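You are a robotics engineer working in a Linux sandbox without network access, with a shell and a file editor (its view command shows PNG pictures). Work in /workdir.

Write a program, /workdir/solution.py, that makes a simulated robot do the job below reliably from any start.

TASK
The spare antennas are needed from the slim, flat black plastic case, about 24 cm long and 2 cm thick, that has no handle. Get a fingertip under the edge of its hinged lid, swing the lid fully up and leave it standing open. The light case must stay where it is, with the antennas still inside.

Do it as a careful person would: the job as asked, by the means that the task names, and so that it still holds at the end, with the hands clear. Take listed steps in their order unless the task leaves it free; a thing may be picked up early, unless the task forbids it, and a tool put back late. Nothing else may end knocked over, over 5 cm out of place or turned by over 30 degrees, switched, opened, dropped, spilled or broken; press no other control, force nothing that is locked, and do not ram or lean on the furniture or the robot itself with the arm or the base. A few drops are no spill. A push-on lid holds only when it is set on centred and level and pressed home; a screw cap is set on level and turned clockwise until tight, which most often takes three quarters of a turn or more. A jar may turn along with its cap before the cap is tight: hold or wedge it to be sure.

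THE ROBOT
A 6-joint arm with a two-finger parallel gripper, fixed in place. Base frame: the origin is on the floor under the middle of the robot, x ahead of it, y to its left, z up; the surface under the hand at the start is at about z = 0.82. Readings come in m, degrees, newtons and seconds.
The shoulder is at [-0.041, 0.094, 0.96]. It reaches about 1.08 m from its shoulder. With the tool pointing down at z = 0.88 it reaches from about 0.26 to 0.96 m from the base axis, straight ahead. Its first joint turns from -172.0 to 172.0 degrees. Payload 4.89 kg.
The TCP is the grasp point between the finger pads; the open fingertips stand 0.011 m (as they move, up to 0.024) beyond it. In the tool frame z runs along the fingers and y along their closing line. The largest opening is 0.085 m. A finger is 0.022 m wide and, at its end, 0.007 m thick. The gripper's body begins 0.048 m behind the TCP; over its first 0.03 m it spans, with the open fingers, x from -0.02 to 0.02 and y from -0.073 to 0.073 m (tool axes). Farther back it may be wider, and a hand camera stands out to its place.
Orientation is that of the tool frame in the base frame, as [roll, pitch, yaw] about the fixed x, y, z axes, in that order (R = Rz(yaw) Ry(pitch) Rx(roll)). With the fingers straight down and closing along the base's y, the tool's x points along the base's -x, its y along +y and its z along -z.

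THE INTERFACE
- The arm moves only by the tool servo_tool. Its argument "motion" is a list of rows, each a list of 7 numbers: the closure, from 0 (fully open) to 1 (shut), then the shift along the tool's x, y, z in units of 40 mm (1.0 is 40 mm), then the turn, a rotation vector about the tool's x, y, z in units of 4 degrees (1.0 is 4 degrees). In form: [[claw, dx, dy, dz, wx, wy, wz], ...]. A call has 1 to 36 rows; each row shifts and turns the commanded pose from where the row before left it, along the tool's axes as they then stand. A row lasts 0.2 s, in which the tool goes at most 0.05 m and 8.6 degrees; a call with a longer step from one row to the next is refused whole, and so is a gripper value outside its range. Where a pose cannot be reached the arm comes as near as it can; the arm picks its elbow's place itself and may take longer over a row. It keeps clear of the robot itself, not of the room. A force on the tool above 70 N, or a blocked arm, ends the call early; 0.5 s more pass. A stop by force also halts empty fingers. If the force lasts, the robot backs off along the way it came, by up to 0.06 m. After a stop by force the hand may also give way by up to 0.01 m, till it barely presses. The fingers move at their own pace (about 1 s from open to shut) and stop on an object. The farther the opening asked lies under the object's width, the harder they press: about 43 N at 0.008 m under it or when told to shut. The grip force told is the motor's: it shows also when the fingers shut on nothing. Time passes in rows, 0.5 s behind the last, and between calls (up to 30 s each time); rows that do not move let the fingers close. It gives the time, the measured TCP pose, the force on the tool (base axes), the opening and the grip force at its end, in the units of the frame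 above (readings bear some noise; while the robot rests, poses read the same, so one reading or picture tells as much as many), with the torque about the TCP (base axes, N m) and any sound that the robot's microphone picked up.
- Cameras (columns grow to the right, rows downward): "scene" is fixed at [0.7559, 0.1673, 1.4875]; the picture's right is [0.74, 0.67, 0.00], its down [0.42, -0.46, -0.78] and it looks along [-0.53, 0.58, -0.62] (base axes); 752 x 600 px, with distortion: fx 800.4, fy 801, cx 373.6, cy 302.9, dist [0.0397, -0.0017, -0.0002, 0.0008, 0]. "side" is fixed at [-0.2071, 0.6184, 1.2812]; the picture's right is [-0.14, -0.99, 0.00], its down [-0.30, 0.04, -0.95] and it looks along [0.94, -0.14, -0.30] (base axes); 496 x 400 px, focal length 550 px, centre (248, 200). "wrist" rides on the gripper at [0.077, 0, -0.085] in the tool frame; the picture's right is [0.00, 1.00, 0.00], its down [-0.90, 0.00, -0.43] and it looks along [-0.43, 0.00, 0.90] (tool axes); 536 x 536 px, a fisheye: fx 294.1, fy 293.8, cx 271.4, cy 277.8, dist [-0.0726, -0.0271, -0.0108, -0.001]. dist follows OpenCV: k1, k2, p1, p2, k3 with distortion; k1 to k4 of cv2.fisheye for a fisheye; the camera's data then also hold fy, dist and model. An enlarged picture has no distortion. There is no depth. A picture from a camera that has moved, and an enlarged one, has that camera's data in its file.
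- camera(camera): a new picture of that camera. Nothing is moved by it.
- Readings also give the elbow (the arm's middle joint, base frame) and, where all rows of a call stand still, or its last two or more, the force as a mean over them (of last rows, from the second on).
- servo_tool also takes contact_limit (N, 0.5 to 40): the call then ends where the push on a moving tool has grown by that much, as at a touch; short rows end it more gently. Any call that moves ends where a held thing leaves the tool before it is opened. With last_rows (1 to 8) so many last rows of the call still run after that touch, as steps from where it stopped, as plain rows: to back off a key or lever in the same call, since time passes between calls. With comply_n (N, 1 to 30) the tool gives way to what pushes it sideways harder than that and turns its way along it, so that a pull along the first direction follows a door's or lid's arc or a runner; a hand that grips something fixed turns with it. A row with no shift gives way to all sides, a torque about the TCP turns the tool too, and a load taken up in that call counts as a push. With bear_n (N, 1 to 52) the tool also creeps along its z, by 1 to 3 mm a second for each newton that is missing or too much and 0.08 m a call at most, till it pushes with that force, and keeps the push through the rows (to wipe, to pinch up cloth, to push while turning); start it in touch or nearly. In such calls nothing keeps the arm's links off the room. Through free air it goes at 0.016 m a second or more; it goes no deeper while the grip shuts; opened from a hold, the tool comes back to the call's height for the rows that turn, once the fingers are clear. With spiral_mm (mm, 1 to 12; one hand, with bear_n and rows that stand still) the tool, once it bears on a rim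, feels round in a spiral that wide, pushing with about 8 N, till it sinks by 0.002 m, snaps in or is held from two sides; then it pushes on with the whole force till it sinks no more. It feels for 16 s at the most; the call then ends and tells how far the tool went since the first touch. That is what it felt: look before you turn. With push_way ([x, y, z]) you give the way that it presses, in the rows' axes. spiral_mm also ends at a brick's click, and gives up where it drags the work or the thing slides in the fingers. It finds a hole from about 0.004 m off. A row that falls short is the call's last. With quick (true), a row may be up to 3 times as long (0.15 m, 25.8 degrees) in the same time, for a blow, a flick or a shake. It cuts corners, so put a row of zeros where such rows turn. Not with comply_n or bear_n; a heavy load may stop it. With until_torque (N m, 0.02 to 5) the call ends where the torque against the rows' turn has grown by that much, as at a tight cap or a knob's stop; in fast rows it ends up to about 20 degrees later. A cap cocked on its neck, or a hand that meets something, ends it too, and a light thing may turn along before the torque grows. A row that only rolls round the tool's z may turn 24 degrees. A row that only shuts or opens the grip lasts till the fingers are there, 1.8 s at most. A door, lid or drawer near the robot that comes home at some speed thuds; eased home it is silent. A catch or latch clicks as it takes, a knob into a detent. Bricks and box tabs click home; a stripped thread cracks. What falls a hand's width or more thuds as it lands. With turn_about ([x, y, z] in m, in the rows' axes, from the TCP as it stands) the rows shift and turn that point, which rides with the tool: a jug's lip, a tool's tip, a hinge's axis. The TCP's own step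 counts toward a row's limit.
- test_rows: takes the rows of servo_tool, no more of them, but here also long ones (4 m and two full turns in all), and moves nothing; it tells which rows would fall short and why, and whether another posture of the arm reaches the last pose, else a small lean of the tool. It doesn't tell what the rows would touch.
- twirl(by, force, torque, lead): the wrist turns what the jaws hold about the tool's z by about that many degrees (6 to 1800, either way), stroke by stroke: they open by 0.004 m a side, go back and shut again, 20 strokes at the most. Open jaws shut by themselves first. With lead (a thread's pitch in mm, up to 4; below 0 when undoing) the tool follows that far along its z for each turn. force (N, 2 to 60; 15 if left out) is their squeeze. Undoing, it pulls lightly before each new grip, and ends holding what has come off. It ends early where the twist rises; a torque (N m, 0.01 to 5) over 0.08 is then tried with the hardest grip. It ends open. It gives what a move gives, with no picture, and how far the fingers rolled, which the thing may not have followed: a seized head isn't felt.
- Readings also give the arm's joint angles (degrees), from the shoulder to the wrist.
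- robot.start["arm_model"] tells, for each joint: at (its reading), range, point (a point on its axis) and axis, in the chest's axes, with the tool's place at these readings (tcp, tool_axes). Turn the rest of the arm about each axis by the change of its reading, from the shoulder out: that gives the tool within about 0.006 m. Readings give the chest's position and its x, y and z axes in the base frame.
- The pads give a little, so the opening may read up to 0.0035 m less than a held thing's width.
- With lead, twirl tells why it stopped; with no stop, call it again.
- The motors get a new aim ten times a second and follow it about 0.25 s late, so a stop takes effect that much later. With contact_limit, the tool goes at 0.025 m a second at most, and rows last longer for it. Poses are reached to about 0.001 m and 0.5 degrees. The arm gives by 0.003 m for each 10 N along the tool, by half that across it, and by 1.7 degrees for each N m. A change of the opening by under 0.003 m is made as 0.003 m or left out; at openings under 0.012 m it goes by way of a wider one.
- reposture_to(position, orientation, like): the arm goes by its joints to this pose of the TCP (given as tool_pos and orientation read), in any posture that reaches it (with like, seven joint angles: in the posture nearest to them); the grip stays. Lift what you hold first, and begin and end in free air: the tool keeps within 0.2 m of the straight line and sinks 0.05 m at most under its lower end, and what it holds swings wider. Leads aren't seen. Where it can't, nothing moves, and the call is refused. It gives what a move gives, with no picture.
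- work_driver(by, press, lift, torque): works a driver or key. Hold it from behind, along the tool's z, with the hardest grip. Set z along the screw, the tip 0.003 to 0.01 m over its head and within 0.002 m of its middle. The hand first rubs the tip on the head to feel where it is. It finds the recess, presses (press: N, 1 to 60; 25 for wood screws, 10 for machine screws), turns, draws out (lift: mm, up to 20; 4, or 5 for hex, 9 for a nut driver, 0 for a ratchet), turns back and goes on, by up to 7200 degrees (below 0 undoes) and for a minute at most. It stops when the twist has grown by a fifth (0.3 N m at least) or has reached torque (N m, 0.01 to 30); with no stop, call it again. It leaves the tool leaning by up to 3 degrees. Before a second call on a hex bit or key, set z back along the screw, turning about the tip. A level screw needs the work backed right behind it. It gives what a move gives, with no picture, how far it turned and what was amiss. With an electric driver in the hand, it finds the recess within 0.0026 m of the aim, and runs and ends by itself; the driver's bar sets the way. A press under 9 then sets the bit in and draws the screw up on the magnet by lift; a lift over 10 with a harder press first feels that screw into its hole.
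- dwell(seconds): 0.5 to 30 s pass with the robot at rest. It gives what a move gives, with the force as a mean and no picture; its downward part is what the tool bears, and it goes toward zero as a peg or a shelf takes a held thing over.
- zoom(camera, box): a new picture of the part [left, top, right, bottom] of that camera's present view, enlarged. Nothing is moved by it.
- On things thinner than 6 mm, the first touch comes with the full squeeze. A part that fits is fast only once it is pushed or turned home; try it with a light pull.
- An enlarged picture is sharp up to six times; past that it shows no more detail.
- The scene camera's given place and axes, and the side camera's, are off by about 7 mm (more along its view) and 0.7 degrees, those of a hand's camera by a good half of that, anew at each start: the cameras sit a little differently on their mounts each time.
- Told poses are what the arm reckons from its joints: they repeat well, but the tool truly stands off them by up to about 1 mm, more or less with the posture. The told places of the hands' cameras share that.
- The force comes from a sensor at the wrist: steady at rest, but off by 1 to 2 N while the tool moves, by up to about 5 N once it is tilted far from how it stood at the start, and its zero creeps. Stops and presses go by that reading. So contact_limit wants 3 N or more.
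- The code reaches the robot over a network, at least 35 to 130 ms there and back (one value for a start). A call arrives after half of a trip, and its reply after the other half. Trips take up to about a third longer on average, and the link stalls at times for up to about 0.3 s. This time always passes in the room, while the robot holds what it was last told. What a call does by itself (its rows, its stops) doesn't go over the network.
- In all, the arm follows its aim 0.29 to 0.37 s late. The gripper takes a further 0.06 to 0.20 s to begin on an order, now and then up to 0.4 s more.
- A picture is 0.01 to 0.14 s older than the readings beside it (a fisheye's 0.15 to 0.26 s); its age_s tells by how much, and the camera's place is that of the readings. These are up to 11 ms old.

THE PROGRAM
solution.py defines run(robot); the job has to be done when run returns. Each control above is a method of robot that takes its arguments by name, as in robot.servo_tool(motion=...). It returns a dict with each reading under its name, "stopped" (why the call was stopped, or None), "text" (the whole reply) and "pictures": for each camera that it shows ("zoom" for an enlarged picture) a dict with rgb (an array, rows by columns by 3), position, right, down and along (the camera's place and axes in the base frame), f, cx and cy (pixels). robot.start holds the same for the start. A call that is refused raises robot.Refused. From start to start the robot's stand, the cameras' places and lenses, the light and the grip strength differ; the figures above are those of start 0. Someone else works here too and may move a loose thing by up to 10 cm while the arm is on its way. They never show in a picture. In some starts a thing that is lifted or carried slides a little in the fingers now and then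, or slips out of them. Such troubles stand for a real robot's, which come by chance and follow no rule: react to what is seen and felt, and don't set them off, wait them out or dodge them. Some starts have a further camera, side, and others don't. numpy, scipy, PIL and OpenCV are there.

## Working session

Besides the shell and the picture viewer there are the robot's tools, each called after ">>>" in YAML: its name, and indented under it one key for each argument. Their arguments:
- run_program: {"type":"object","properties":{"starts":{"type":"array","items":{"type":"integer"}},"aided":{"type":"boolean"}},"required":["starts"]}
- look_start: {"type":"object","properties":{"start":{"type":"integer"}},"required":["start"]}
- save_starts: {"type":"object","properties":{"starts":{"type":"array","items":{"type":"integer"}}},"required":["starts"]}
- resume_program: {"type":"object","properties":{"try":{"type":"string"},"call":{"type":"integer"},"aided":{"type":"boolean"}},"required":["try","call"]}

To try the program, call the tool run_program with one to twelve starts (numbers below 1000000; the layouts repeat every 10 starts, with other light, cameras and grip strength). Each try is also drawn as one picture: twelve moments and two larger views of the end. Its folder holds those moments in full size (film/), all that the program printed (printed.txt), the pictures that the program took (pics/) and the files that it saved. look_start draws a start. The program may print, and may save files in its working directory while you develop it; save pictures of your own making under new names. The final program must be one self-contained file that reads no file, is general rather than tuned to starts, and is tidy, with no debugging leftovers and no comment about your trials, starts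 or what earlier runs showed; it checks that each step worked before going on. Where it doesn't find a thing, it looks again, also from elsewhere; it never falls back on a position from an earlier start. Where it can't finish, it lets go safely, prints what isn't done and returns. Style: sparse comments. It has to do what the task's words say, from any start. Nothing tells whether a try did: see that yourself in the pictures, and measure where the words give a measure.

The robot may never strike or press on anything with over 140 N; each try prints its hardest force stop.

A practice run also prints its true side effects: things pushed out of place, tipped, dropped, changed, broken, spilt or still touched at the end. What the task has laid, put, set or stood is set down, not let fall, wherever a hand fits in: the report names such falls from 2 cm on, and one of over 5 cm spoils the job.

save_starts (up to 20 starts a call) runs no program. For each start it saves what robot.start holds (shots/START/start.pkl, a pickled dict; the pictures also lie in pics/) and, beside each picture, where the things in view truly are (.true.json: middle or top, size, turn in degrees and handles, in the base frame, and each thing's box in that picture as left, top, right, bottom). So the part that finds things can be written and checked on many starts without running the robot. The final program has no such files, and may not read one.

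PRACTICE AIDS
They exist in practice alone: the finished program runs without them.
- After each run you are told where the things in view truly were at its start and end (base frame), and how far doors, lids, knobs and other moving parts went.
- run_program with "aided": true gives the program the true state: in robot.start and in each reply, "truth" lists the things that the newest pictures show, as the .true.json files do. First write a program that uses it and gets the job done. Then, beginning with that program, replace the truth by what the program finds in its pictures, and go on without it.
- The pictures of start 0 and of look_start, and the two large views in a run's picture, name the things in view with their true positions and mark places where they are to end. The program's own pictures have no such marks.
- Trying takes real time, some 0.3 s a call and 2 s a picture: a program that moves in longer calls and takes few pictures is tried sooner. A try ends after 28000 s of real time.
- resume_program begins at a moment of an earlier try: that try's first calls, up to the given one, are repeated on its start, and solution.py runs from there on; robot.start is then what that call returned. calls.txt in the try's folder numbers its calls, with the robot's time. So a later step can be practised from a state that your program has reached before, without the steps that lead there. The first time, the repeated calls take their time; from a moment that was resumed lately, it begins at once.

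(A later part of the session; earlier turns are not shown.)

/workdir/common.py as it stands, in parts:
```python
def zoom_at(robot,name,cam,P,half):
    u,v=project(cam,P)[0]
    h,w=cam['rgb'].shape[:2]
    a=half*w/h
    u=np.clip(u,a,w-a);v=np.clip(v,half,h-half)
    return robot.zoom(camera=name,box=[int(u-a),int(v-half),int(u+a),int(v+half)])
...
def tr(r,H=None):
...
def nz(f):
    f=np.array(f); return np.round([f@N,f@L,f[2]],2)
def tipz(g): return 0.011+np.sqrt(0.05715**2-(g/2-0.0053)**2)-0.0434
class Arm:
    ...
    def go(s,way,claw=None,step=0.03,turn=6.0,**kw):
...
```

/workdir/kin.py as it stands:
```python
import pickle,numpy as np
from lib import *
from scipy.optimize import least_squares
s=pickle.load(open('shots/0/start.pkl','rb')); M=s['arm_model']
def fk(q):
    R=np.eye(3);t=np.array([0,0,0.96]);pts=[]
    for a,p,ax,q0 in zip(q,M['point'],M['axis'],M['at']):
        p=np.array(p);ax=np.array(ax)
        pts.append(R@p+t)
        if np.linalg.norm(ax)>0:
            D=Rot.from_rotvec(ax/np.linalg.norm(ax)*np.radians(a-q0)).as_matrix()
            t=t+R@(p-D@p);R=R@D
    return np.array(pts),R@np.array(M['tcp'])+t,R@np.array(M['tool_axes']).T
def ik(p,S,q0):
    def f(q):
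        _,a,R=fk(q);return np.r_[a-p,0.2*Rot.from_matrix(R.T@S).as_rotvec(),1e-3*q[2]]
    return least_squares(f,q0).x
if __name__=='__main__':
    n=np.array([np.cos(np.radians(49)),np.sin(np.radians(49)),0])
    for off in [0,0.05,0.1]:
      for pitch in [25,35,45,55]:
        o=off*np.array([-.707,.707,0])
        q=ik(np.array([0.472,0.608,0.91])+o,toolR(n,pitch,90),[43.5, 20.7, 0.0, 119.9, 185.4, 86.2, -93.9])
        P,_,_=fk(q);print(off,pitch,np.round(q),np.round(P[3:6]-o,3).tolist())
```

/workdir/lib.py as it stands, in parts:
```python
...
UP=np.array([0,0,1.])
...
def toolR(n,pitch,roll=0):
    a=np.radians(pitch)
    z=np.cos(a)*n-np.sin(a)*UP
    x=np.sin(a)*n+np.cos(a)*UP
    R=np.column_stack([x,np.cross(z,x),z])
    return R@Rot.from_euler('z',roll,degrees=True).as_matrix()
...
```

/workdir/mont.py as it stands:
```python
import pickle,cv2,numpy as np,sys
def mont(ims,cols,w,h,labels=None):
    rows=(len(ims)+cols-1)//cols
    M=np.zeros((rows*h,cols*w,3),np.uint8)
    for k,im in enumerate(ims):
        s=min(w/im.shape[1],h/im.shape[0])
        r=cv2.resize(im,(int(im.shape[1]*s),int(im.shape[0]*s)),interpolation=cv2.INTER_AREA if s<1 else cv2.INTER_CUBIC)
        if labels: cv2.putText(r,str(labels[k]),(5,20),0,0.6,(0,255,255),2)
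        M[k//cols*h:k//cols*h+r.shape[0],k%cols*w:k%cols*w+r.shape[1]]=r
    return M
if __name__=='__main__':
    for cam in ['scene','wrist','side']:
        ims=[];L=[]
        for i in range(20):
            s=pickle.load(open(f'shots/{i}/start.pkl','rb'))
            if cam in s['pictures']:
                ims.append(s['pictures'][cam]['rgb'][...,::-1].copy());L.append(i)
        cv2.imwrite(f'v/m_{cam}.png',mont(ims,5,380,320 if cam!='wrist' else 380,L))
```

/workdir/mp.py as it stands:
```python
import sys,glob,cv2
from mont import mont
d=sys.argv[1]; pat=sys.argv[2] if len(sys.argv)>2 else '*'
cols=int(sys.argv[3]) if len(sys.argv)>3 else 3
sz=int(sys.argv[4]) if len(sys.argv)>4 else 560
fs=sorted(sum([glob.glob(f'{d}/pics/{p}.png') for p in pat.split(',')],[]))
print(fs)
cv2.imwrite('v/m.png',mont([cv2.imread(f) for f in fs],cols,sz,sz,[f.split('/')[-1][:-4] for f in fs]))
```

```bash
cd /workdir; python3 - <<'E'
from kin import *
n=np.array([np.cos(np.radians(49)),np.sin(np.radians(49)),0])
for P0,pitch in [([0.46,0.59,0.93],15),([0.46,0.59,0.93],20),([0.40,0.52,1.0],20),([0.40,0.52,1.0],45),([0.35,0.45,1.13],20),([0.35,0.45,1.13],45),([0.35,0.45,1.13],60),([0.35,0.45,1.13],90)]:
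  for like in ([44,20,0,110,40,-86,90],[44,20,0,110,200,86,-90]):
    q=ik(np.array(P0),toolR(n,pitch,90),like)
    P,_,_=fk(q);print(P0,pitch,np.round(q),np.round(P[3:6],3).tolist())
E
cat > exp5.py <<'E'
def lidof(r): return [t for t in r['truth'] if t['name']=='antenna case lid'][0]
def run(robot):
    s=robot.start
    H0=np.array(lidof(s)['pivot']); n=N; H=H0
    A=Arm(robot); r=s; g=0.085; phi=20
    S=toolR(n,phi,90); z=S[:,2]
    tip=np.array([0,g/2,tipz(g)])
    pre=H-0.22*n; pre[2]=1.13
    A.go([(pre,toolR(n,60,180))])
    print(A.r['joint angles'])
    S1=toolR(n,40,90)
    A.r=robot.reposture_to(position=pre.tolist(),orientation=Rot.from_matrix(S1).as_euler('xyz',degrees=True).tolist(),like=[44,0,0,100,0,-86,90])
    print(A.r['text'])
    def E(th,r=0.063):
        a=np.radians(th); return H+r*(-np.cos(a)*n+np.sin(a)*UP)-0.0015*(np.sin(a)*n+np.cos(a)*UP)
    def P(th,s=0.008):
        return (E(th)+s*z if th<phi else E(th,0.063-s))-S@tip
    p0=P(0)
    A.go([(p0-0.08*n+0.05*UP,S)])
    r=robot.camera(camera='wrist'); H=np.array(lidof(r)['pivot']);p0=P(0)
    A.go([(p0-0.025*n-0.002*UP,S)],step=0.015)
    A.go([(p0-0.003*UP,S)],step=0.005,contact_limit=3); print(A.r['joint angles'],A.r['wrist_force'],tr(A.r,H0))
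    def look():
        r=zoom_at(robot,'scene',s['pictures']['scene'],H+0.02*UP-0.04*n,150)
    look(); robot.camera(camera='wrist')
    r=A.go([(p0+0.008*UP-0.002*n,S)],step=0.001)
    print(phi,tr(r,H0))
    for a,b in [(8,20),(20,35),(35,50),(50,65),(65,80),(80,90),(90,95),(95,98)]:
        r=A.go([(P(th),S) for th in np.linspace(a,b,6)],step=0.003,contact_limit=5)
        print(b,tr(r,H0),nz(r['wrist_force']))
    look(); robot.camera(camera='wrist')
    A.go([(P(95)-0.08*n,S)],step=0.01)
    r=robot.dwell(seconds=10);print(tr(r,H0))
    look();robot.camera(camera='wrist')
E
cat lib.py common.py exp5.py > solution.py
```

```text
[0.46, 0.59, 0.93] 15 [ 43.  26.   0. 104.  25. -84.  88.] [[0.193, 0.133, 1.341], [0.412, 0.338, 1.089], [0.326, 0.431, 1.089]]
[0.46, 0.59, 0.93] 15 [ 43.  45.   0. 115. 234.  84. -92.] [[0.273, 0.208, 1.263], [0.374, 0.303, 0.896], [0.288, 0.396, 0.896]]
[0.46, 0.59, 0.93] 20 [ 43.  26.  -0. 100.  17. -84.  88.] [[0.193, 0.134, 1.341], [0.423, 0.349, 1.107], [0.336, 0.442, 1.107]]
[0.46, 0.59, 0.93] 20 [ 43.  41.   0. 116. 227.  84. -92.] [[0.26, 0.197, 1.279], [0.373, 0.302, 0.919], [0.286, 0.395, 0.919]]
[0.4, 0.52, 1.0] 20 [ 42.  10.  -0. 111.  11. -83.  87.] [[0.11, 0.053, 1.379], [0.361, 0.276, 1.177], [0.277, 0.371, 1.177]]
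[0.4, 0.52, 1.0] 20 [ 42.  25.  -0. 131. 225.  83. -93.] [[0.188, 0.123, 1.346], [0.309, 0.23, 0.989], [0.225, 0.325, 0.989]]
[0.4, 0.52, 1.0] 45 [ 43.  18.   0.  90. -27. -85.  85.] [[0.152, 0.093, 1.364], [0.426, 0.345, 1.242], [0.34, 0.439, 1.242]]
[0.4, 0.52, 1.0] 45 [ 43.  11.   0. 124. 180.  85. -95.] [[0.116, 0.061, 1.377], [0.321, 0.249, 1.101], [0.236, 0.343, 1.101]]
[0.35, 0.45, 1.13] 20 [ 38.  -9.  -0. 110. -10. -79.  86.] [[0.001, -0.037, 1.379], [0.306, 0.199, 1.307], [0.228, 0.3, 1.307]]
[0.35, 0.45, 1.13] 20 [ 38.  -6.  -0. 138. 202.  79. -94.] [[0.022, -0.021, 1.383], [0.251, 0.157, 1.119], [0.173, 0.257, 1.119]]
[0.35, 0.45, 1.13] 45 [ 40.   3.   0.  89. -43. -83.  83.] [[0.072, 0.019, 1.385], [0.374, 0.268, 1.371], [0.293, 0.366, 1.371]]
[0.35, 0.45, 1.13] 45 [ 40. -13.  -0. 124. 156.  83. -97.] [[-0.017, -0.055, 1.374], [0.264, 0.178, 1.231], [0.183, 0.276, 1.231]]
[0.35, 0.45, 1.13] 60 [ 41.  12.   0.  76. -62. -86.  83.] [[0.123, 0.063, 1.376], [0.419, 0.319, 1.389], [0.336, 0.415, 1.389]]
[0.35, 0.45, 1.13] 60 [ 41. -10.   0. 113. 133.  86. -97.] [[-0.001, -0.044, 1.378], [0.288, 0.206, 1.29], [0.205, 0.302, 1.29]]
[0.35, 0.45, 1.13] 90 [ 43.  33.   0.  49. -98. -90.  84.] [[0.224, 0.161, 1.317], [0.51, 0.424, 1.372], [0.424, 0.518, 1.372]]
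[0.35, 0.45, 1.13] 90 [ 43.   4.  -0.  88.  92.  90. -96.] [[0.075, 0.023, 1.384], [0.363, 0.289, 1.372], [0.277, 0.382, 1.372]]
```

>>> run_program:
  starts: [5]
  aided: true

```text
start 5: the program ran to its end; ended at 46 s after 23 calls; force stops 0; side effects: none; picture: runs/006_start5/film.png
truly, at the start (base frame, m): antenna case lid middle [0.47, 0.682, 0.895], turned to -0.0 degrees (shut 0.0, open 95.0); inverter test button middle [-0.057, 0.438, 0.995], slid to -0.0 (shut 0.0, open 0.004); inverter middle [-0.071, 0.523, 0.905], turned 45.0 degrees; antenna case middle [0.471, 0.683, 0.883], turned 49.0 degrees; inverter plug middle [0.15, 0.885, 0.95], turned -45.0 degrees; inverter cord middle [0.088, 0.777, 0.839]
truly, at the end (base frame, m): antenna case lid middle [0.49, 0.705, 0.921], turned to 95.0 degrees (shut 0.0, open 95.0); antenna case middle [0.472, 0.684, 0.883], turned 49.0 degrees; video antenna middle [0.514, 0.648, 0.883], turned 139.0 degrees; video antenna middle [0.43, 0.72, 0.883], turned 139.0 degrees; inverter plug middle [0.15, 0.885, 0.95], turned -45.0 degrees; inverter cord middle [0.088, 0.777, 0.839]
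truly, parts that move: antenna case lid turns from 0 (shut) to 95 (open) degrees: -0 at the start, -0 to 95 on the way, 95 at the end; inverter test button slides from 0 (shut) to 4 (open) mm: -0 at the start, -0 to -0 on the way, -0 at the end; dust blower power switch turns from 0 (shut) to 50 (open) degrees: -0 at the start, -0 to -0 on the way, -0 at the end
[49.7, 0.5, 0.0, 103.7, 134.2, 90.6, 0.5]
t: 7.3
tool_pos: [0.3424, 0.5352, 1.1301]
orientation: [-129.9, 0.2, -40.9]
wrist_force: [2.2, -0.4, 1.0]
ft_torque: [-0.06, 0.31, 0.23]
finger_gap: 0.0853
grip_force: 0.0
joint angles: [49.4, 10.5, 0.0, 81.8, -37.6, -90.1, 90.4]
elbow: [0.1049, 0.0628, 1.378]
chest position: [0.0, 0.0, 0.9599]
chest axes: [[1.0, 0.0, 0.0], [0.0, 1.0, 0.0], [0.0, 0.0, 1.0]]
[49.5, 33.3, 0.0, 88.4, 11.6, -90.4, 90.3] [2.9, -1.7, 1.1]  lid -0.0 piv n0 l0 z0 yaw 49.0 tilt 0 
20  lid 10.8 piv n0 l0 z0 yaw 49.0 tilt 0 
20  lid 19.6 piv n0 l0 z0 yaw 49.0 tilt 0  [ 0.86 -2.97  0.4 ]
35  lid 34.2 piv n1 l-1 z0 yaw 49.0 tilt 0  [ 0.07 -2.98  0.5 ]
50  lid 48.3 piv n1 l-1 z0 yaw 49.0 tilt 0  [ 0.41 -3.22  1.1 ]
65  lid 62.8 piv n1 l-0 z0 yaw 49.0 tilt 0  [-0.21 -2.96  1.  ]
80  lid 77.5 piv n1 l-0 z0 yaw 49.0 tilt 0  [ 0.36 -3.    1.2 ]
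90  lid 87.3 piv n1 l-0 z0 yaw 49.0 tilt 0  [ 0.42 -3.08  1.1 ]
95  lid 92.6 piv n1 l-0 z0 yaw 49.0 tilt 0  [ 0.5  -3.01  1.1 ]
98  lid 95.0 piv n1 l-0 z0 yaw 49.0 tilt 0  [ 0.07 -3.12  1.5 ]
 lid 95.0 piv n1 l-0 z0 yaw 49.0 tilt 0
```

```bash
cd /workdir; python3 mp.py runs/006_start5 '0[0-9][1-9]_zoom,0[1-9]0_zoom,00[1-9]_wrist,0[1-9]?_wrist' 4 470; cat runs/006_start5/calls.txt | head -5
```

```text
['runs/006_start5/pics/005_wrist.png', 'runs/006_start5/pics/009_zoom.png', 'runs/006_start5/pics/010_wrist.png', 'runs/006_start5/pics/023_zoom.png', 'runs/006_start5/pics/024_wrist.png', 'runs/006_start5/pics/028_zoom.png', 'runs/006_start5/pics/029_wrist.png']
1 2.8 s servo_tool
2 7.3 s reposture_to
3 9.3 s servo_tool
4 9.4 s camera
5 11.3 s servo_tool
```

View /workdir/v/m.png

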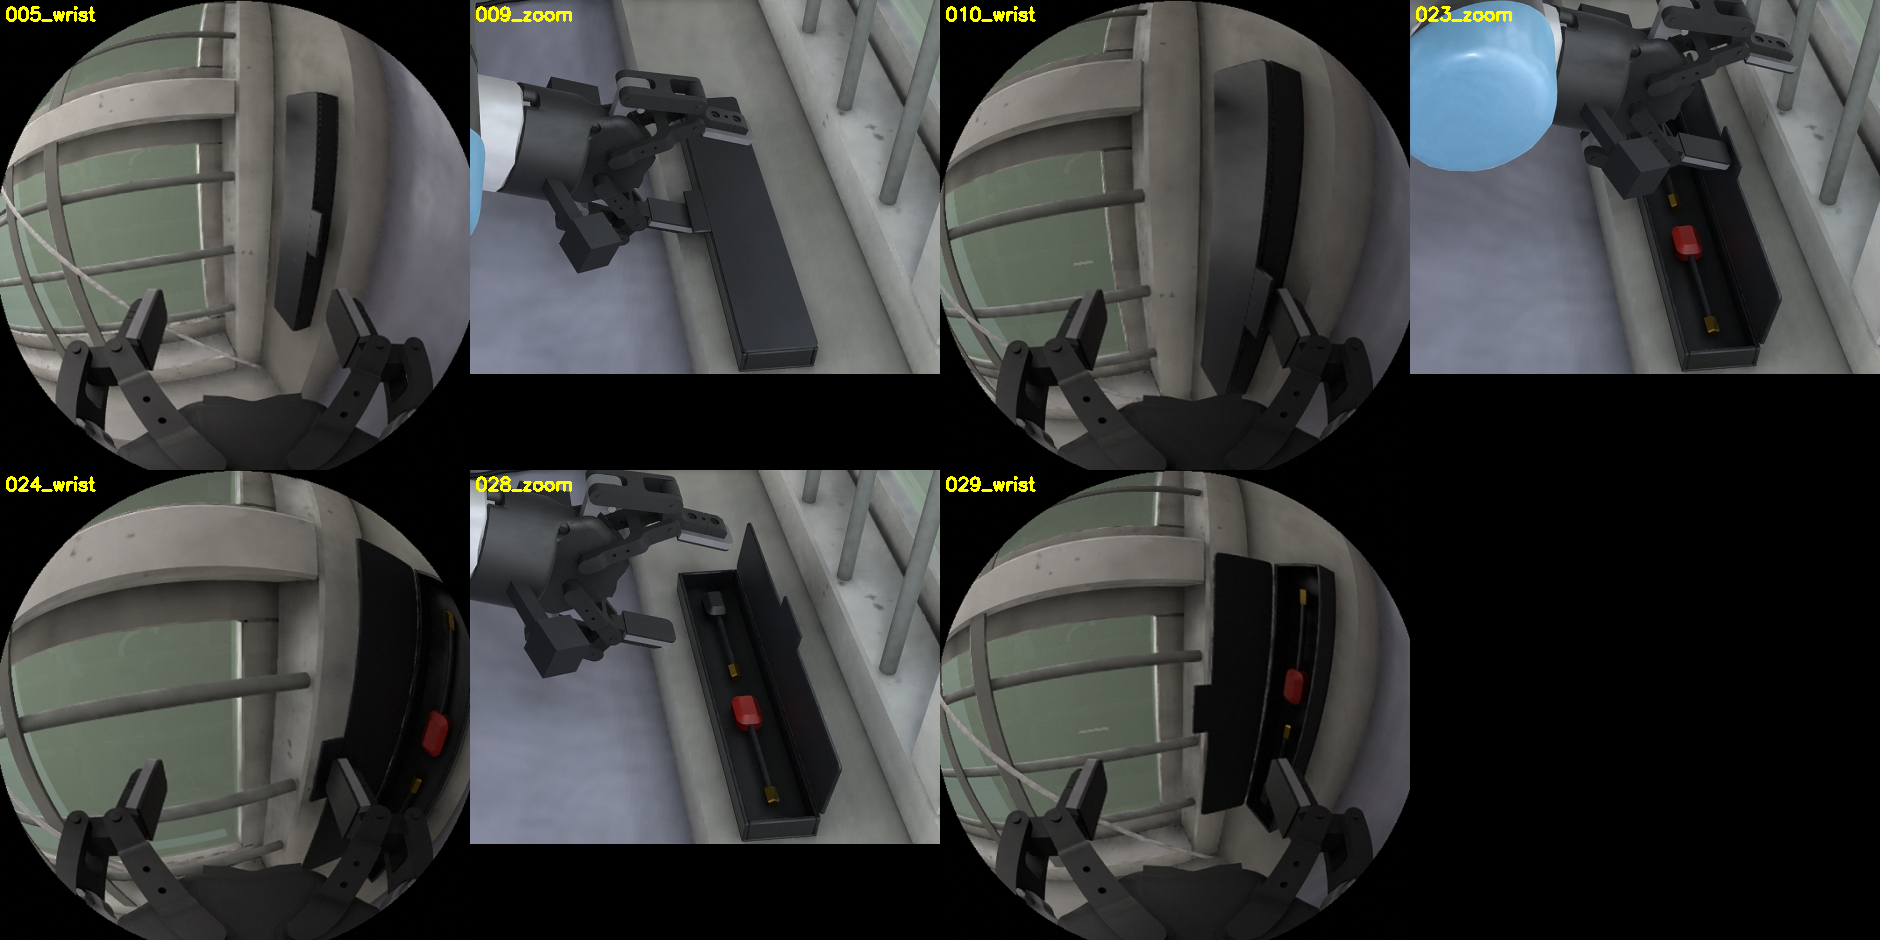

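View /workdir/runs/006_start5/film.png

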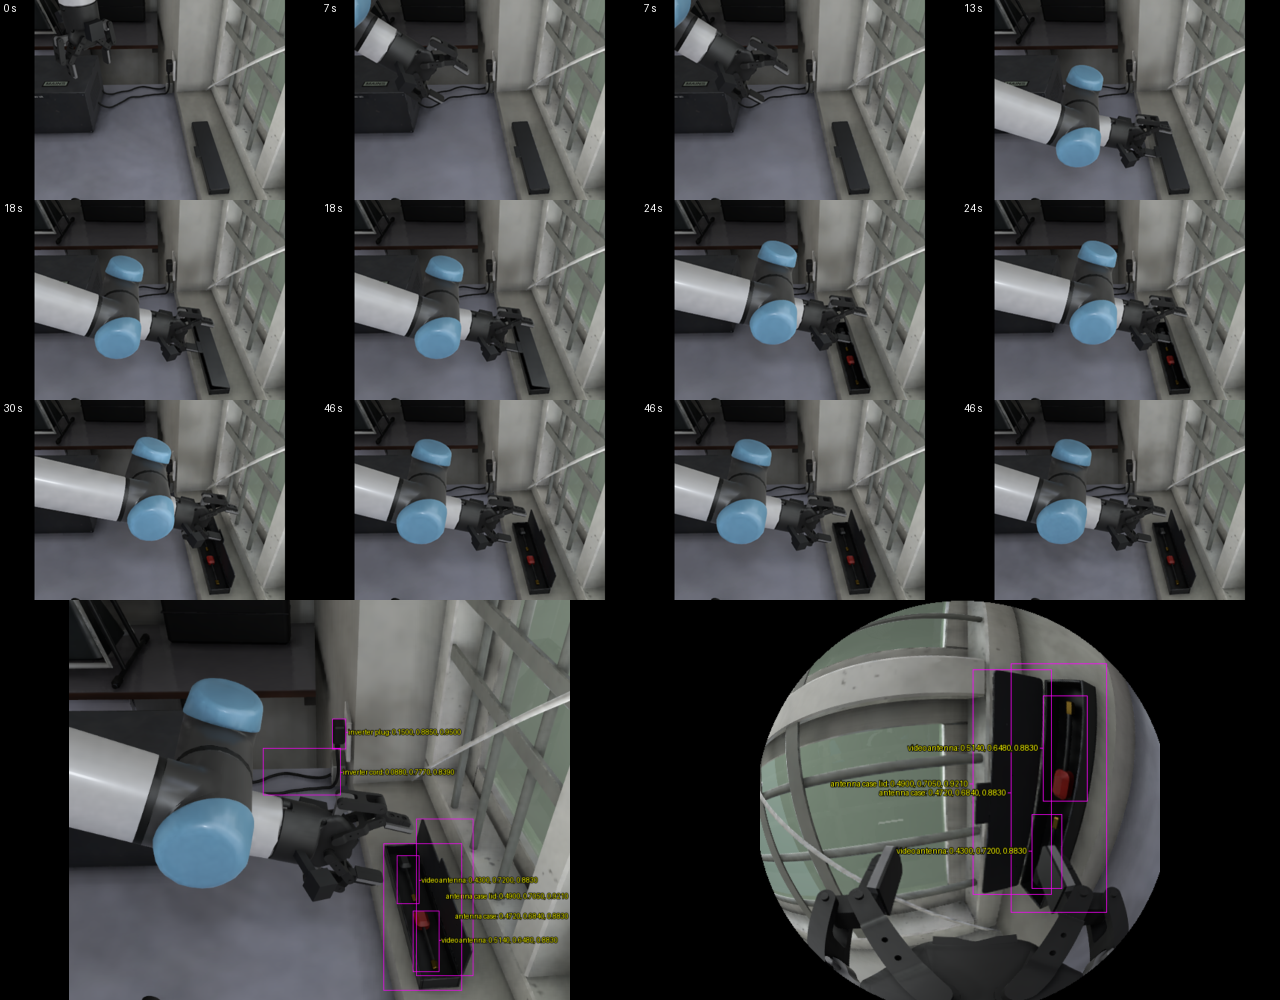

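```bash
cd /workdir; cat > exp6.py <<'E'
import pickle
def lidof(r): return [t for t in r['truth'] if t['name']=='antenna case lid'][0]
def run(robot):
    s=robot.start; log=[]
    H0=np.array(lidof(s)['pivot']); n=N; H=H0
    A=Arm(robot); r=s; g=0.085; phi=20
    S=toolR(n,phi,90); z=S[:,2]
    tip=np.array([0,g/2,tipz(g)])
    def look(tag,zoom=False):
        nonlocal H
        robot.dwell(seconds=0.5)
        r=robot.camera(camera='wrist'); log.append((tag,{k:v for k,v in r.items()}))
        H=np.array(lidof(r)['pivot'])
        if tag in('V0','V4','pop','end'): print(tag,tr(r,H0),end='|')
        if zoom:
            log.append((tag+'z',dict(zoom_at(robot,'wrist',r['pictures']['wrist'],H-0.04*n,70))))
    pre=H-0.27*n; pre[2]=1.14
    A.go([(pre,toolR(n,75,180))])
    A.r=robot.reposture_to(position=pre.tolist(),orientation=Rot.from_matrix(toolR(n,40,0)).as_euler('xyz',degrees=True).tolist(),like=[44,0,0,100,0,-86,0])
    look('V0')
    A.go([(H-0.125*n+0.08*UP,toolR(n,50,0))]); look('V1',True)
    A.go([(H-0.14*n+0.09*UP,toolR(n,25,-90))],turn=8); look('V2',True)
    def E(th,r=0.063):
        a=np.radians(th); return H+r*(-np.cos(a)*n+np.sin(a)*UP)-0.0015*(np.sin(a)*n+np.cos(a)*UP)
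    def P(th,s=0.008):
        return (E(th)+s*z if th<phi else E(th,0.063-s))-S@tip
    A.go([(H-0.14*n+0.09*UP,toolR(n,25,0)),(P(0)-0.07*n+0.05*UP,S)],turn=8); look('V3',True)
    A.go([(P(0)-0.03*n-0.002*UP,S)],step=0.015); look('V4')
    p0=P(0)
    A.go([(p0-0.003*UP,S)],step=0.005,contact_limit=3)
    r=A.go([(p0+0.008*UP-0.002*n,S)],step=0.001)
    r=A.go([(p0-0.002*UP-0.01*n,S)],step=0.003)
    look('pop')
    A.go([(P(4),S)],step=0.003)
    last=np.random.default_rng(int(s['tool_pos'][0]*1e4)).choice([30,60,80,88,98,98])
    r=A.go([(P(th),S) for th in np.linspace(4,last,30)],step=0.004,contact_limit=5)
    A.go([(P(last)-0.10*n,S)],step=0.015); look('end')
    A.go([(H-0.14*n+0.09*UP,toolR(n,35,0))],turn=8); look('end2',True)
    pickle.dump(log,open('log.pkl','wb'))
E
cat lib.py common.py exp6.py > solution.py
```

```text
(no output)
```

>>> run_program:
  starts: [8,9,10,11,12,13,14,15]
  aided: true

```text
start 8: the program ran to its end; ended at 49 s after 33 calls; force stops 0; side effects: none; picture: runs/007_start8/film.png
truly, at the start (base frame, m): antenna case lid middle [0.47, 0.682, 0.895], turned to -0.0 degrees (shut 0.0, open 95.0); dust blower middle [0.391, 0.216, 0.924], turned -143.0 degrees; dust blower power switch middle [0.401, 0.124, 0.958], turned to -0.0 degrees (shut 0.0, open 50.0); dust blower cord middle [0.723, 0.218, 0.832]; dust blower plug middle [0.887, 0.25, 0.93], turned -45.0 degrees; antenna case middle [0.471, 0.683, 0.883], turned 49.0 degrees
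truly, at the end (base frame, m): antenna case lid middle [0.489, 0.705, 0.921], turned to 95.0 degrees (shut 0.0, open 95.0); antenna case middle [0.472, 0.685, 0.883], turned 49.0 degrees; video antenna middle [0.513, 0.648, 0.883], turned 139.0 degrees; video antenna middle [0.43, 0.721, 0.883], turned 139.0 degrees; inverter plug middle [0.15, 0.885, 0.95], turned -45.0 degrees; inverter cord middle [0.088, 0.777, 0.839]; dust blower middle [0.391, 0.216, 0.924], turned -143.0 degrees; inverter output lead middle [0.027, 0.793, 0.826]
truly, parts that move: antenna case lid turns from 0 (shut) to 95 (open) degrees: -0 at the start, -0 to 95 on the way, 95 at the end; dust blower power switch turns from 0 (shut) to 50 (open) degrees: -0 at the start, -0 to -0 on the way, -0 at the end
V0  lid -0.0 piv n0 l0 z0 yaw 49.0 tilt 0 |V4  lid -0.0 piv n0 l0 z0 yaw 49.0 tilt 0 |pop  lid 10.5 piv n0 l0 z0 yaw 49.0 tilt 0 |end  lid 95.0 piv n1 l-0 z0 yaw 49.0 tilt 0 |

start 9: the program ran to its end; ended at 49 s after 33 calls; force stops 0; side effects: none; picture: runs/007_start9/film.png
truly, at the start (base frame, m): antenna case lid middle [0.506, 0.647, 0.895], turned to -0.0 degrees (shut 0.0, open 95.0); dust blower middle [0.426, 0.181, 0.924], turned -143.0 degrees; dust blower power switch middle [0.437, 0.088, 0.958], turned to -0.0 degrees (shut 0.0, open 50.0); antenna case middle [0.506, 0.648, 0.883], turned 49.0 degrees
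truly, at the end (base frame, m): antenna case lid middle [0.508, 0.65, 0.908], turned to 29.4 degrees (shut 0.0, open 95.0); antenna case middle [0.507, 0.648, 0.883], turned 49.0 degrees; video antenna middle [0.549, 0.612, 0.883], turned 139.0 degrees; video antenna middle [0.465, 0.684, 0.883], turned 139.0 degrees; inverter plug middle [0.186, 0.85, 0.95], turned -45.0 degrees; inverter cord middle [0.124, 0.741, 0.839]; dust blower middle [0.426, 0.181, 0.924], turned -143.0 degrees; inverter output lead middle [0.063, 0.758, 0.826]
truly, parts that move: antenna case lid turns from 0 (shut) to 95 (open) degrees: -0 at the start, -0 to 29.4 on the way, 29.4 at the end; dust blower power switch turns from 0 (shut) to 50 (open) degrees: -0 at the start, -0 to -0 on the way, -0 at the end
V0  lid -0.0 piv n0 l0 z0 yaw 49.0 tilt 0 |V4  lid -0.0 piv n0 l0 z0 yaw 49.0 tilt 0 |pop  lid 11.2 piv n0 l0 z0 yaw 49.0 tilt 0 |end  lid 29.4 piv n1 l1 z0 yaw 49.0 tilt 0 |

start 10: the program ran to its end; ended at 50 s after 33 calls; force stops 0; side effects: none; picture: runs/007_start10/film.png
truly, at the start (base frame, m): antenna case lid middle [0.505, 0.647, 0.895], turned to -0.0 degrees (shut 0.0, open 95.0); inverter middle [-0.035, 0.488, 0.905], turned 45.0 degrees; dust blower power switch middle [0.437, 0.089, 0.958], turned to -0.0 degrees (shut 0.0, open 50.0); dust blower middle [0.426, 0.181, 0.924], turned -143.0 degrees; antenna case middle [0.506, 0.648, 0.883], turned 49.0 degrees
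truly, at the end (base frame, m): antenna case lid middle [0.525, 0.67, 0.921], turned to 95.0 degrees (shut 0.0, open 95.0); antenna case middle [0.507, 0.649, 0.883], turned 49.0 degrees; video antenna middle [0.549, 0.613, 0.883], turned 139.0 degrees; video antenna middle [0.466, 0.686, 0.883], turned 139.0 degrees; inverter plug middle [0.185, 0.85, 0.95], turned -45.0 degrees; inverter cord middle [0.124, 0.741, 0.839]; dust blower middle [0.426, 0.181, 0.924], turned -143.0 degrees; inverter output lead middle [0.062, 0.758, 0.826]
truly, parts that move: antenna case lid turns from 0 (shut) to 95 (open) degrees: -0 at the start, -0 to 95 on the way, 95 at the end; dust blower power switch turns from 0 (shut) to 50 (open) degrees: -0 at the start, -0 to -0 on the way, -0 at the end
V0  lid -0.0 piv n0 l0 z0 yaw 49.0 tilt 0 |V4  lid -0.0 piv n0 l0 z0 yaw 49.0 tilt 0 |pop  lid 12.0 piv n0 l0 z0 yaw 49.0 tilt 0 |end  lid 95.0 piv n1 l-0 z0 yaw 49.0 tilt 0 |

start 11: the program ran to its end; ended at 50 s after 33 calls; force stops 0; side effects: none; picture: runs/007_start11/film.png
truly, at the start (base frame, m): antenna case lid middle [0.435, 0.717, 0.895], turned to -0.0 degrees (shut 0.0, open 95.0); inverter test button middle [-0.092, 0.474, 0.995], slid to -0.0 (shut 0.0, open 0.004); inverter middle [-0.106, 0.559, 0.905], turned 45.0 degrees
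truly, at the end (base frame, m): antenna case lid middle [0.449, 0.733, 0.921], turned to 78.3 degrees (shut 0.0, open 95.0); antenna case middle [0.436, 0.719, 0.883], turned 49.0 degrees; video antenna middle [0.477, 0.682, 0.883], turned 139.0 degrees; video antenna middle [0.395, 0.755, 0.883], turned 139.0 degrees; inverter plug middle [0.115, 0.921, 0.95], turned -45.0 degrees; inverter cord middle [0.053, 0.812, 0.839]; dust blower middle [0.356, 0.252, 0.924], turned -143.0 degrees; inverter output lead middle [-0.008, 0.829, 0.826]
truly, parts that move: antenna case lid turns from 0 (shut) to 95 (open) degrees: -0 at the start, -0 to 78.3 on the way, 78.3 at the end; inverter test button slides from 0 (shut) to 4 (open) mm: -0 at the start, -0 to -0 on the way, -0 at the end
V0  lid -0.0 piv n0 l0 z0 yaw 49.0 tilt 0 |V4  lid -0.0 piv n0 l0 z0 yaw 49.0 tilt 0 |pop  lid 10.7 piv n0 l0 z0 yaw 49.0 tilt 0 |end  lid 78.3 piv n0 l0 z0 yaw 49.0 tilt 0 |

start 12: the program ran to its end; ended at 48 s after 33 calls; force stops 0; side effects: none; picture: runs/007_start12/film.png
truly, at the start (base frame, m): antenna case lid middle [0.47, 0.682, 0.895], turned to -0.0 degrees (shut 0.0, open 95.0); antenna case middle [0.471, 0.683, 0.883], turned 49.0 degrees; dust blower power switch middle [0.401, 0.124, 0.958], turned to -0.0 degrees (shut 0.0, open 50.0); dust blower middle [0.391, 0.216, 0.924], turned -143.0 degrees
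truly, at the end (base frame, m): antenna case lid middle [0.487, 0.701, 0.921], turned to 85.5 degrees (shut 0.0, open 95.0); antenna case middle [0.472, 0.683, 0.883], turned 49.0 degrees; video antenna middle [0.513, 0.647, 0.883], turned 139.0 degrees; video antenna middle [0.43, 0.72, 0.883], turned 139.0 degrees; inverter plug middle [0.15, 0.885, 0.95], turned -45.0 degrees; inverter cord middle [0.088, 0.777, 0.839]; dust blower middle [0.391, 0.216, 0.924], turned -143.0 degrees; inverter output lead middle [0.027, 0.793, 0.826]
truly, parts that move: antenna case lid turns from 0 (shut) to 95 (open) degrees: -0 at the start, -0 to 85.5 on the way, 85.5 at the end; dust blower power switch turns from 0 (shut) to 50 (open) degrees: -0 at the start, -0 to -0 on the way, -0 at the end
V0  lid -0.0 piv n0 l0 z0 yaw 49.0 tilt 0 |V4  lid -0.0 piv n0 l0 z0 yaw 49.0 tilt 0 |pop  lid 11.9 piv n-1 l-1 z0 yaw 49.0 tilt 0 |end  lid 85.5 piv n1 l-1 z0 yaw 49.0 tilt 0 |

start 13: the program ran to its end; ended at 51 s after 33 calls; force stops 0; side effects: none; picture: runs/007_start13/film.png
truly, at the start (base frame, m): antenna case lid middle [0.506, 0.647, 0.895], turned to -0.0 degrees (shut 0.0, open 95.0); dust blower power switch middle [0.437, 0.088, 0.958], turned to -0.0 degrees (shut 0.0, open 50.0); dust blower middle [0.426, 0.181, 0.924], turned -143.0 degrees; dust blower cord middle [0.758, 0.183, 0.832]; dust blower plug middle [0.922, 0.215, 0.93], turned -45.0 degrees
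truly, at the end (base frame, m): antenna case lid middle [0.514, 0.657, 0.917], turned to 57.0 degrees (shut 0.0, open 95.0); antenna case middle [0.507, 0.649, 0.883], turned 49.0 degrees; video antenna middle [0.549, 0.612, 0.883], turned 139.0 degrees; video antenna middle [0.466, 0.685, 0.883], turned 139.0 degrees; inverter plug middle [0.186, 0.85, 0.95], turned -45.0 degrees; inverter cord middle [0.124, 0.741, 0.839]; dust blower middle [0.426, 0.181, 0.924], turned -143.0 degrees; inverter output lead middle [0.063, 0.758, 0.826]
truly, parts that move: antenna case lid turns from 0 (shut) to 95 (open) degrees: -0 at the start, -0 to 57 on the way, 57 at the end; dust blower power switch turns from 0 (shut) to 50 (open) degrees: -0 at the start, -0 to -0 on the way, -0 at the end; inverter test button slides from 0 (shut) to 4 (open) mm: -0 at the start, -0 to -0 on the way, -0 at the end
V0  lid -0.0 piv n0 l0 z0 yaw 49.0 tilt 0 |V4  lid -0.0 piv n0 l0 z0 yaw 49.0 tilt 0 |pop  lid 6.9 piv n0 l0 z0 yaw 49.0 tilt 0 |end  lid 57.0 piv n1 l-0 z0 yaw 49.0 tilt 0 |

start 14: the program ran to its end; ended at 49 s after 33 calls; force stops 0; side effects: none; picture: runs/007_start14/film.png
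truly, at the start (base frame, m): antenna case lid middle [0.435, 0.717, 0.895], turned to -0.0 degrees (shut 0.0, open 95.0); dust blower middle [0.356, 0.252, 0.924], turned -143.0 degrees; dust blower power switch middle [0.366, 0.159, 0.958], turned to -0.0 degrees (shut 0.0, open 50.0); antenna case middle [0.436, 0.718, 0.883], turned 49.0 degrees; dust blower cord middle [0.687, 0.254, 0.832]
truly, at the end (base frame, m): antenna case lid middle [0.443, 0.727, 0.917], turned to 58.1 degrees (shut 0.0, open 95.0); antenna case middle [0.436, 0.719, 0.883], turned 49.0 degrees; video antenna middle [0.478, 0.683, 0.883], turned 139.0 degrees; video antenna middle [0.395, 0.755, 0.883], turned 139.0 degrees; inverter plug middle [0.115, 0.921, 0.95], turned -45.0 degrees; inverter cord middle [0.053, 0.812, 0.839]; dust blower middle [0.356, 0.252, 0.924], turned -143.0 degrees; inverter output lead middle [-0.008, 0.829, 0.826]
truly, parts that move: antenna case lid turns from 0 (shut) to 95 (open) degrees: -0 at the start, -0 to 58.1 on the way, 58.1 at the end; dust blower power switch turns from 0 (shut) to 50 (open) degrees: -0 at the start, -0 to -0 on the way, -0 at the end; inverter test button slides from 0 (shut) to 4 (open) mm: -0 at the start, -0 to -0 on the way, -0 at the end
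V0  lid -0.0 piv n0 l0 z0 yaw 49.0 tilt 0 |V4  lid -0.0 piv n0 l0 z0 yaw 49.0 tilt 0 |pop  lid 10.9 piv n0 l0 z0 yaw 49.0 tilt 0 |end  lid 58.1 piv n1 l-0 z0 yaw 49.0 tilt 0 |

start 15: the program ran to its end; ended at 49 s after 33 calls; force stops 0; side effects: none; picture: runs/007_start15/film.png
truly, at the start (base frame, m): antenna case lid middle [0.47, 0.682, 0.895], turned to -0.0 degrees (shut 0.0, open 95.0); inverter test button middle [-0.056, 0.438, 0.995], slid to -0.0 (shut 0.0, open 0.004); inverter middle [-0.071, 0.523, 0.905], turned 45.0 degrees; inverter cord middle [0.088, 0.777, 0.839]; inverter output lead middle [0.027, 0.793, 0.826]
truly, at the end (base frame, m): antenna case lid middle [0.49, 0.705, 0.921], turned to 95.0 degrees (shut 0.0, open 95.0); antenna case middle [0.472, 0.684, 0.883], turned 49.0 degrees; video antenna middle [0.514, 0.648, 0.883], turned 139.0 degrees; video antenna middle [0.43, 0.72, 0.883], turned 139.0 degrees; inverter plug middle [0.15, 0.885, 0.95], turned -45.0 degrees; inverter cord middle [0.088, 0.777, 0.839]; dust blower middle [0.391, 0.216, 0.924], turned -143.0 degrees; inverter output lead middle [0.027, 0.793, 0.826]
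truly, parts that move: antenna case lid turns from 0 (shut) to 95 (open) degrees: -0 at the start, -0 to 95 on the way, 95 at the end; inverter test button slides from 0 (shut) to 4 (open) mm: -0 at the start, -0 to -0 on the way, -0 at the end; dust blower power switch turns from 0 (shut) to 50 (open) degrees: -0 at the start, -0 to -0 on the way, -0 at the end
V0  lid -0.0 piv n0 l0 z0 yaw 49.0 tilt 0 |V4  lid -0.0 piv n0 l0 z0 yaw 49.0 tilt 0 |pop  lid 9.4 piv n0 l0 z0 yaw 49.0 tilt 0 |end  lid 95.0 piv n1 l-0 z0 yaw 49.0 tilt 0 |
```

```bash
cd /workdir; ls runs/007_start8 runs/007_start8/pics | head -50 | tr '\n' ' '; python3 - <<'E'
import pickle,cv2
from mont import mont
log=pickle.load(open('runs/007_start8/log.pkl','rb'))
ims=[];T=[]
for t,r in log:
    p=list(r['pictures'].values())[0]
    ims.append(p['rgb'][...,::-1].copy());T.append(t)
    if t=='V1': print(r.keys(),r['tool_pos'],r['orientation'])
cv2.imwrite('v/m.png',mont(ims,4,470,470,T))
E
```

```text
runs/007_start8: calls.txt film film.png log.pkl pics printed.txt solution.py  runs/007_start8/pics: 000_scene.json 000_scene.png 000_side.json 000_side.png 000_wrist.json 000_wrist.png 005_wrist.json 005_wrist.png 008_wrist.json 008_wrist.png 009_zoom.json 009_zoom.png 013_wrist.json 013_wrist.png 014_zoom.json 014_zoom.png 018_wrist.json 018_wrist.png 019_zoom.json 019_zoom.png 022_wrist.json 022_wrist.png 029_wrist.json 029_wrist.png 035_wrist.json 035_wrist.png 039_wrist.json 039_wrist.png 040_zoom.json 040_zoom.png Traceback (most recent call last):
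  File "<stdin>", line 8, in <module>
KeyError: 'tool_pos'
```

View /workdir/v/m.png

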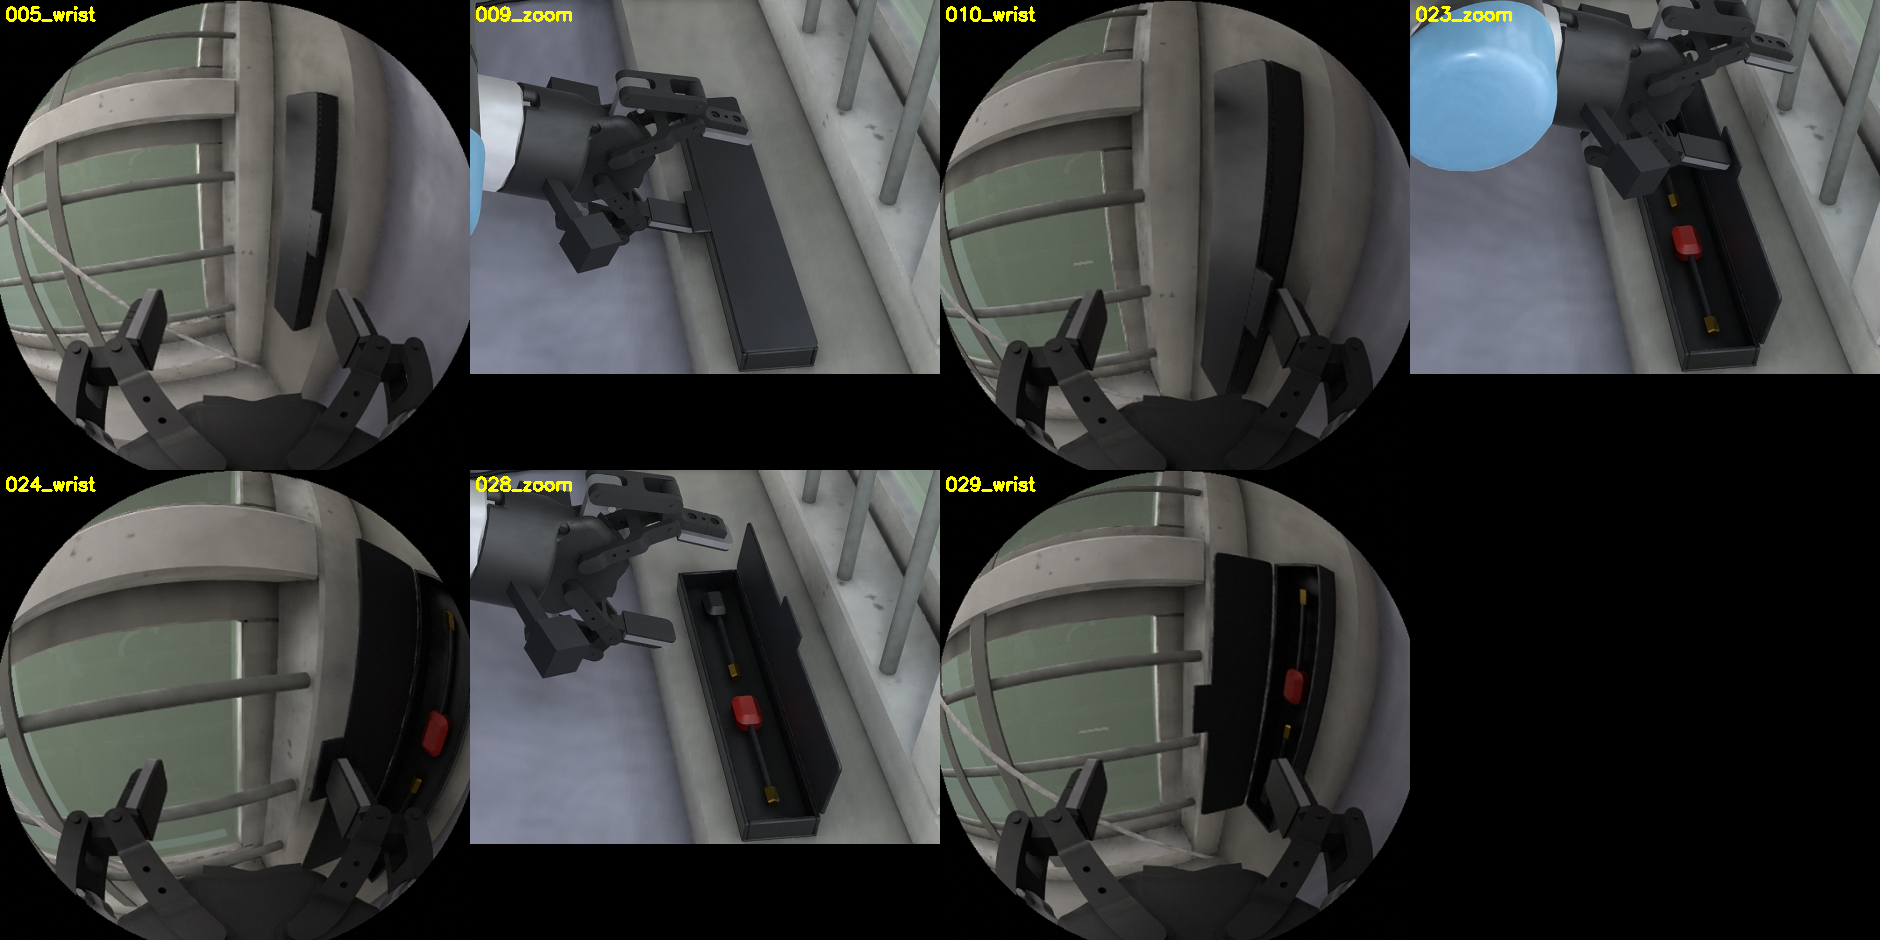

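```bash
cd /workdir; python3 - <<'E'
import pickle,cv2
from mont import mont
log=pickle.load(open('runs/007_start8/log.pkl','rb'))
ims=[];T=[]
for t,r in log:
    p=list(r['pictures'].values())[0]
    ims.append(p['rgb'][...,::-1].copy());T.append(t)
    if t=='V1': print(r.keys(),{k:v for k,v in p.items() if k!='rgb'})
cv2.imwrite('v/m.png',mont(ims,4,470,470,T))
E
```

```text
dict_keys(['stopped', 'text', 'taken', 'truth', 'pictures']) {'position': array([0.4087, 0.6115, 1.0887]), 'right': array([ 0.7558, -0.6547,  0.0049]), 'down': array([-0.6324, -0.732 , -0.2532]), 'along': array([ 0.1694,  0.1883, -0.9674]), 'f': 294.1, 'cx': 271.4, 'cy': 277.8, 'fy': 293.8, 'dist': array([-0.0726, -0.0271, -0.0108, -0.001 ]), 'model': 'fisheye', 'age_s': 0.169}
```

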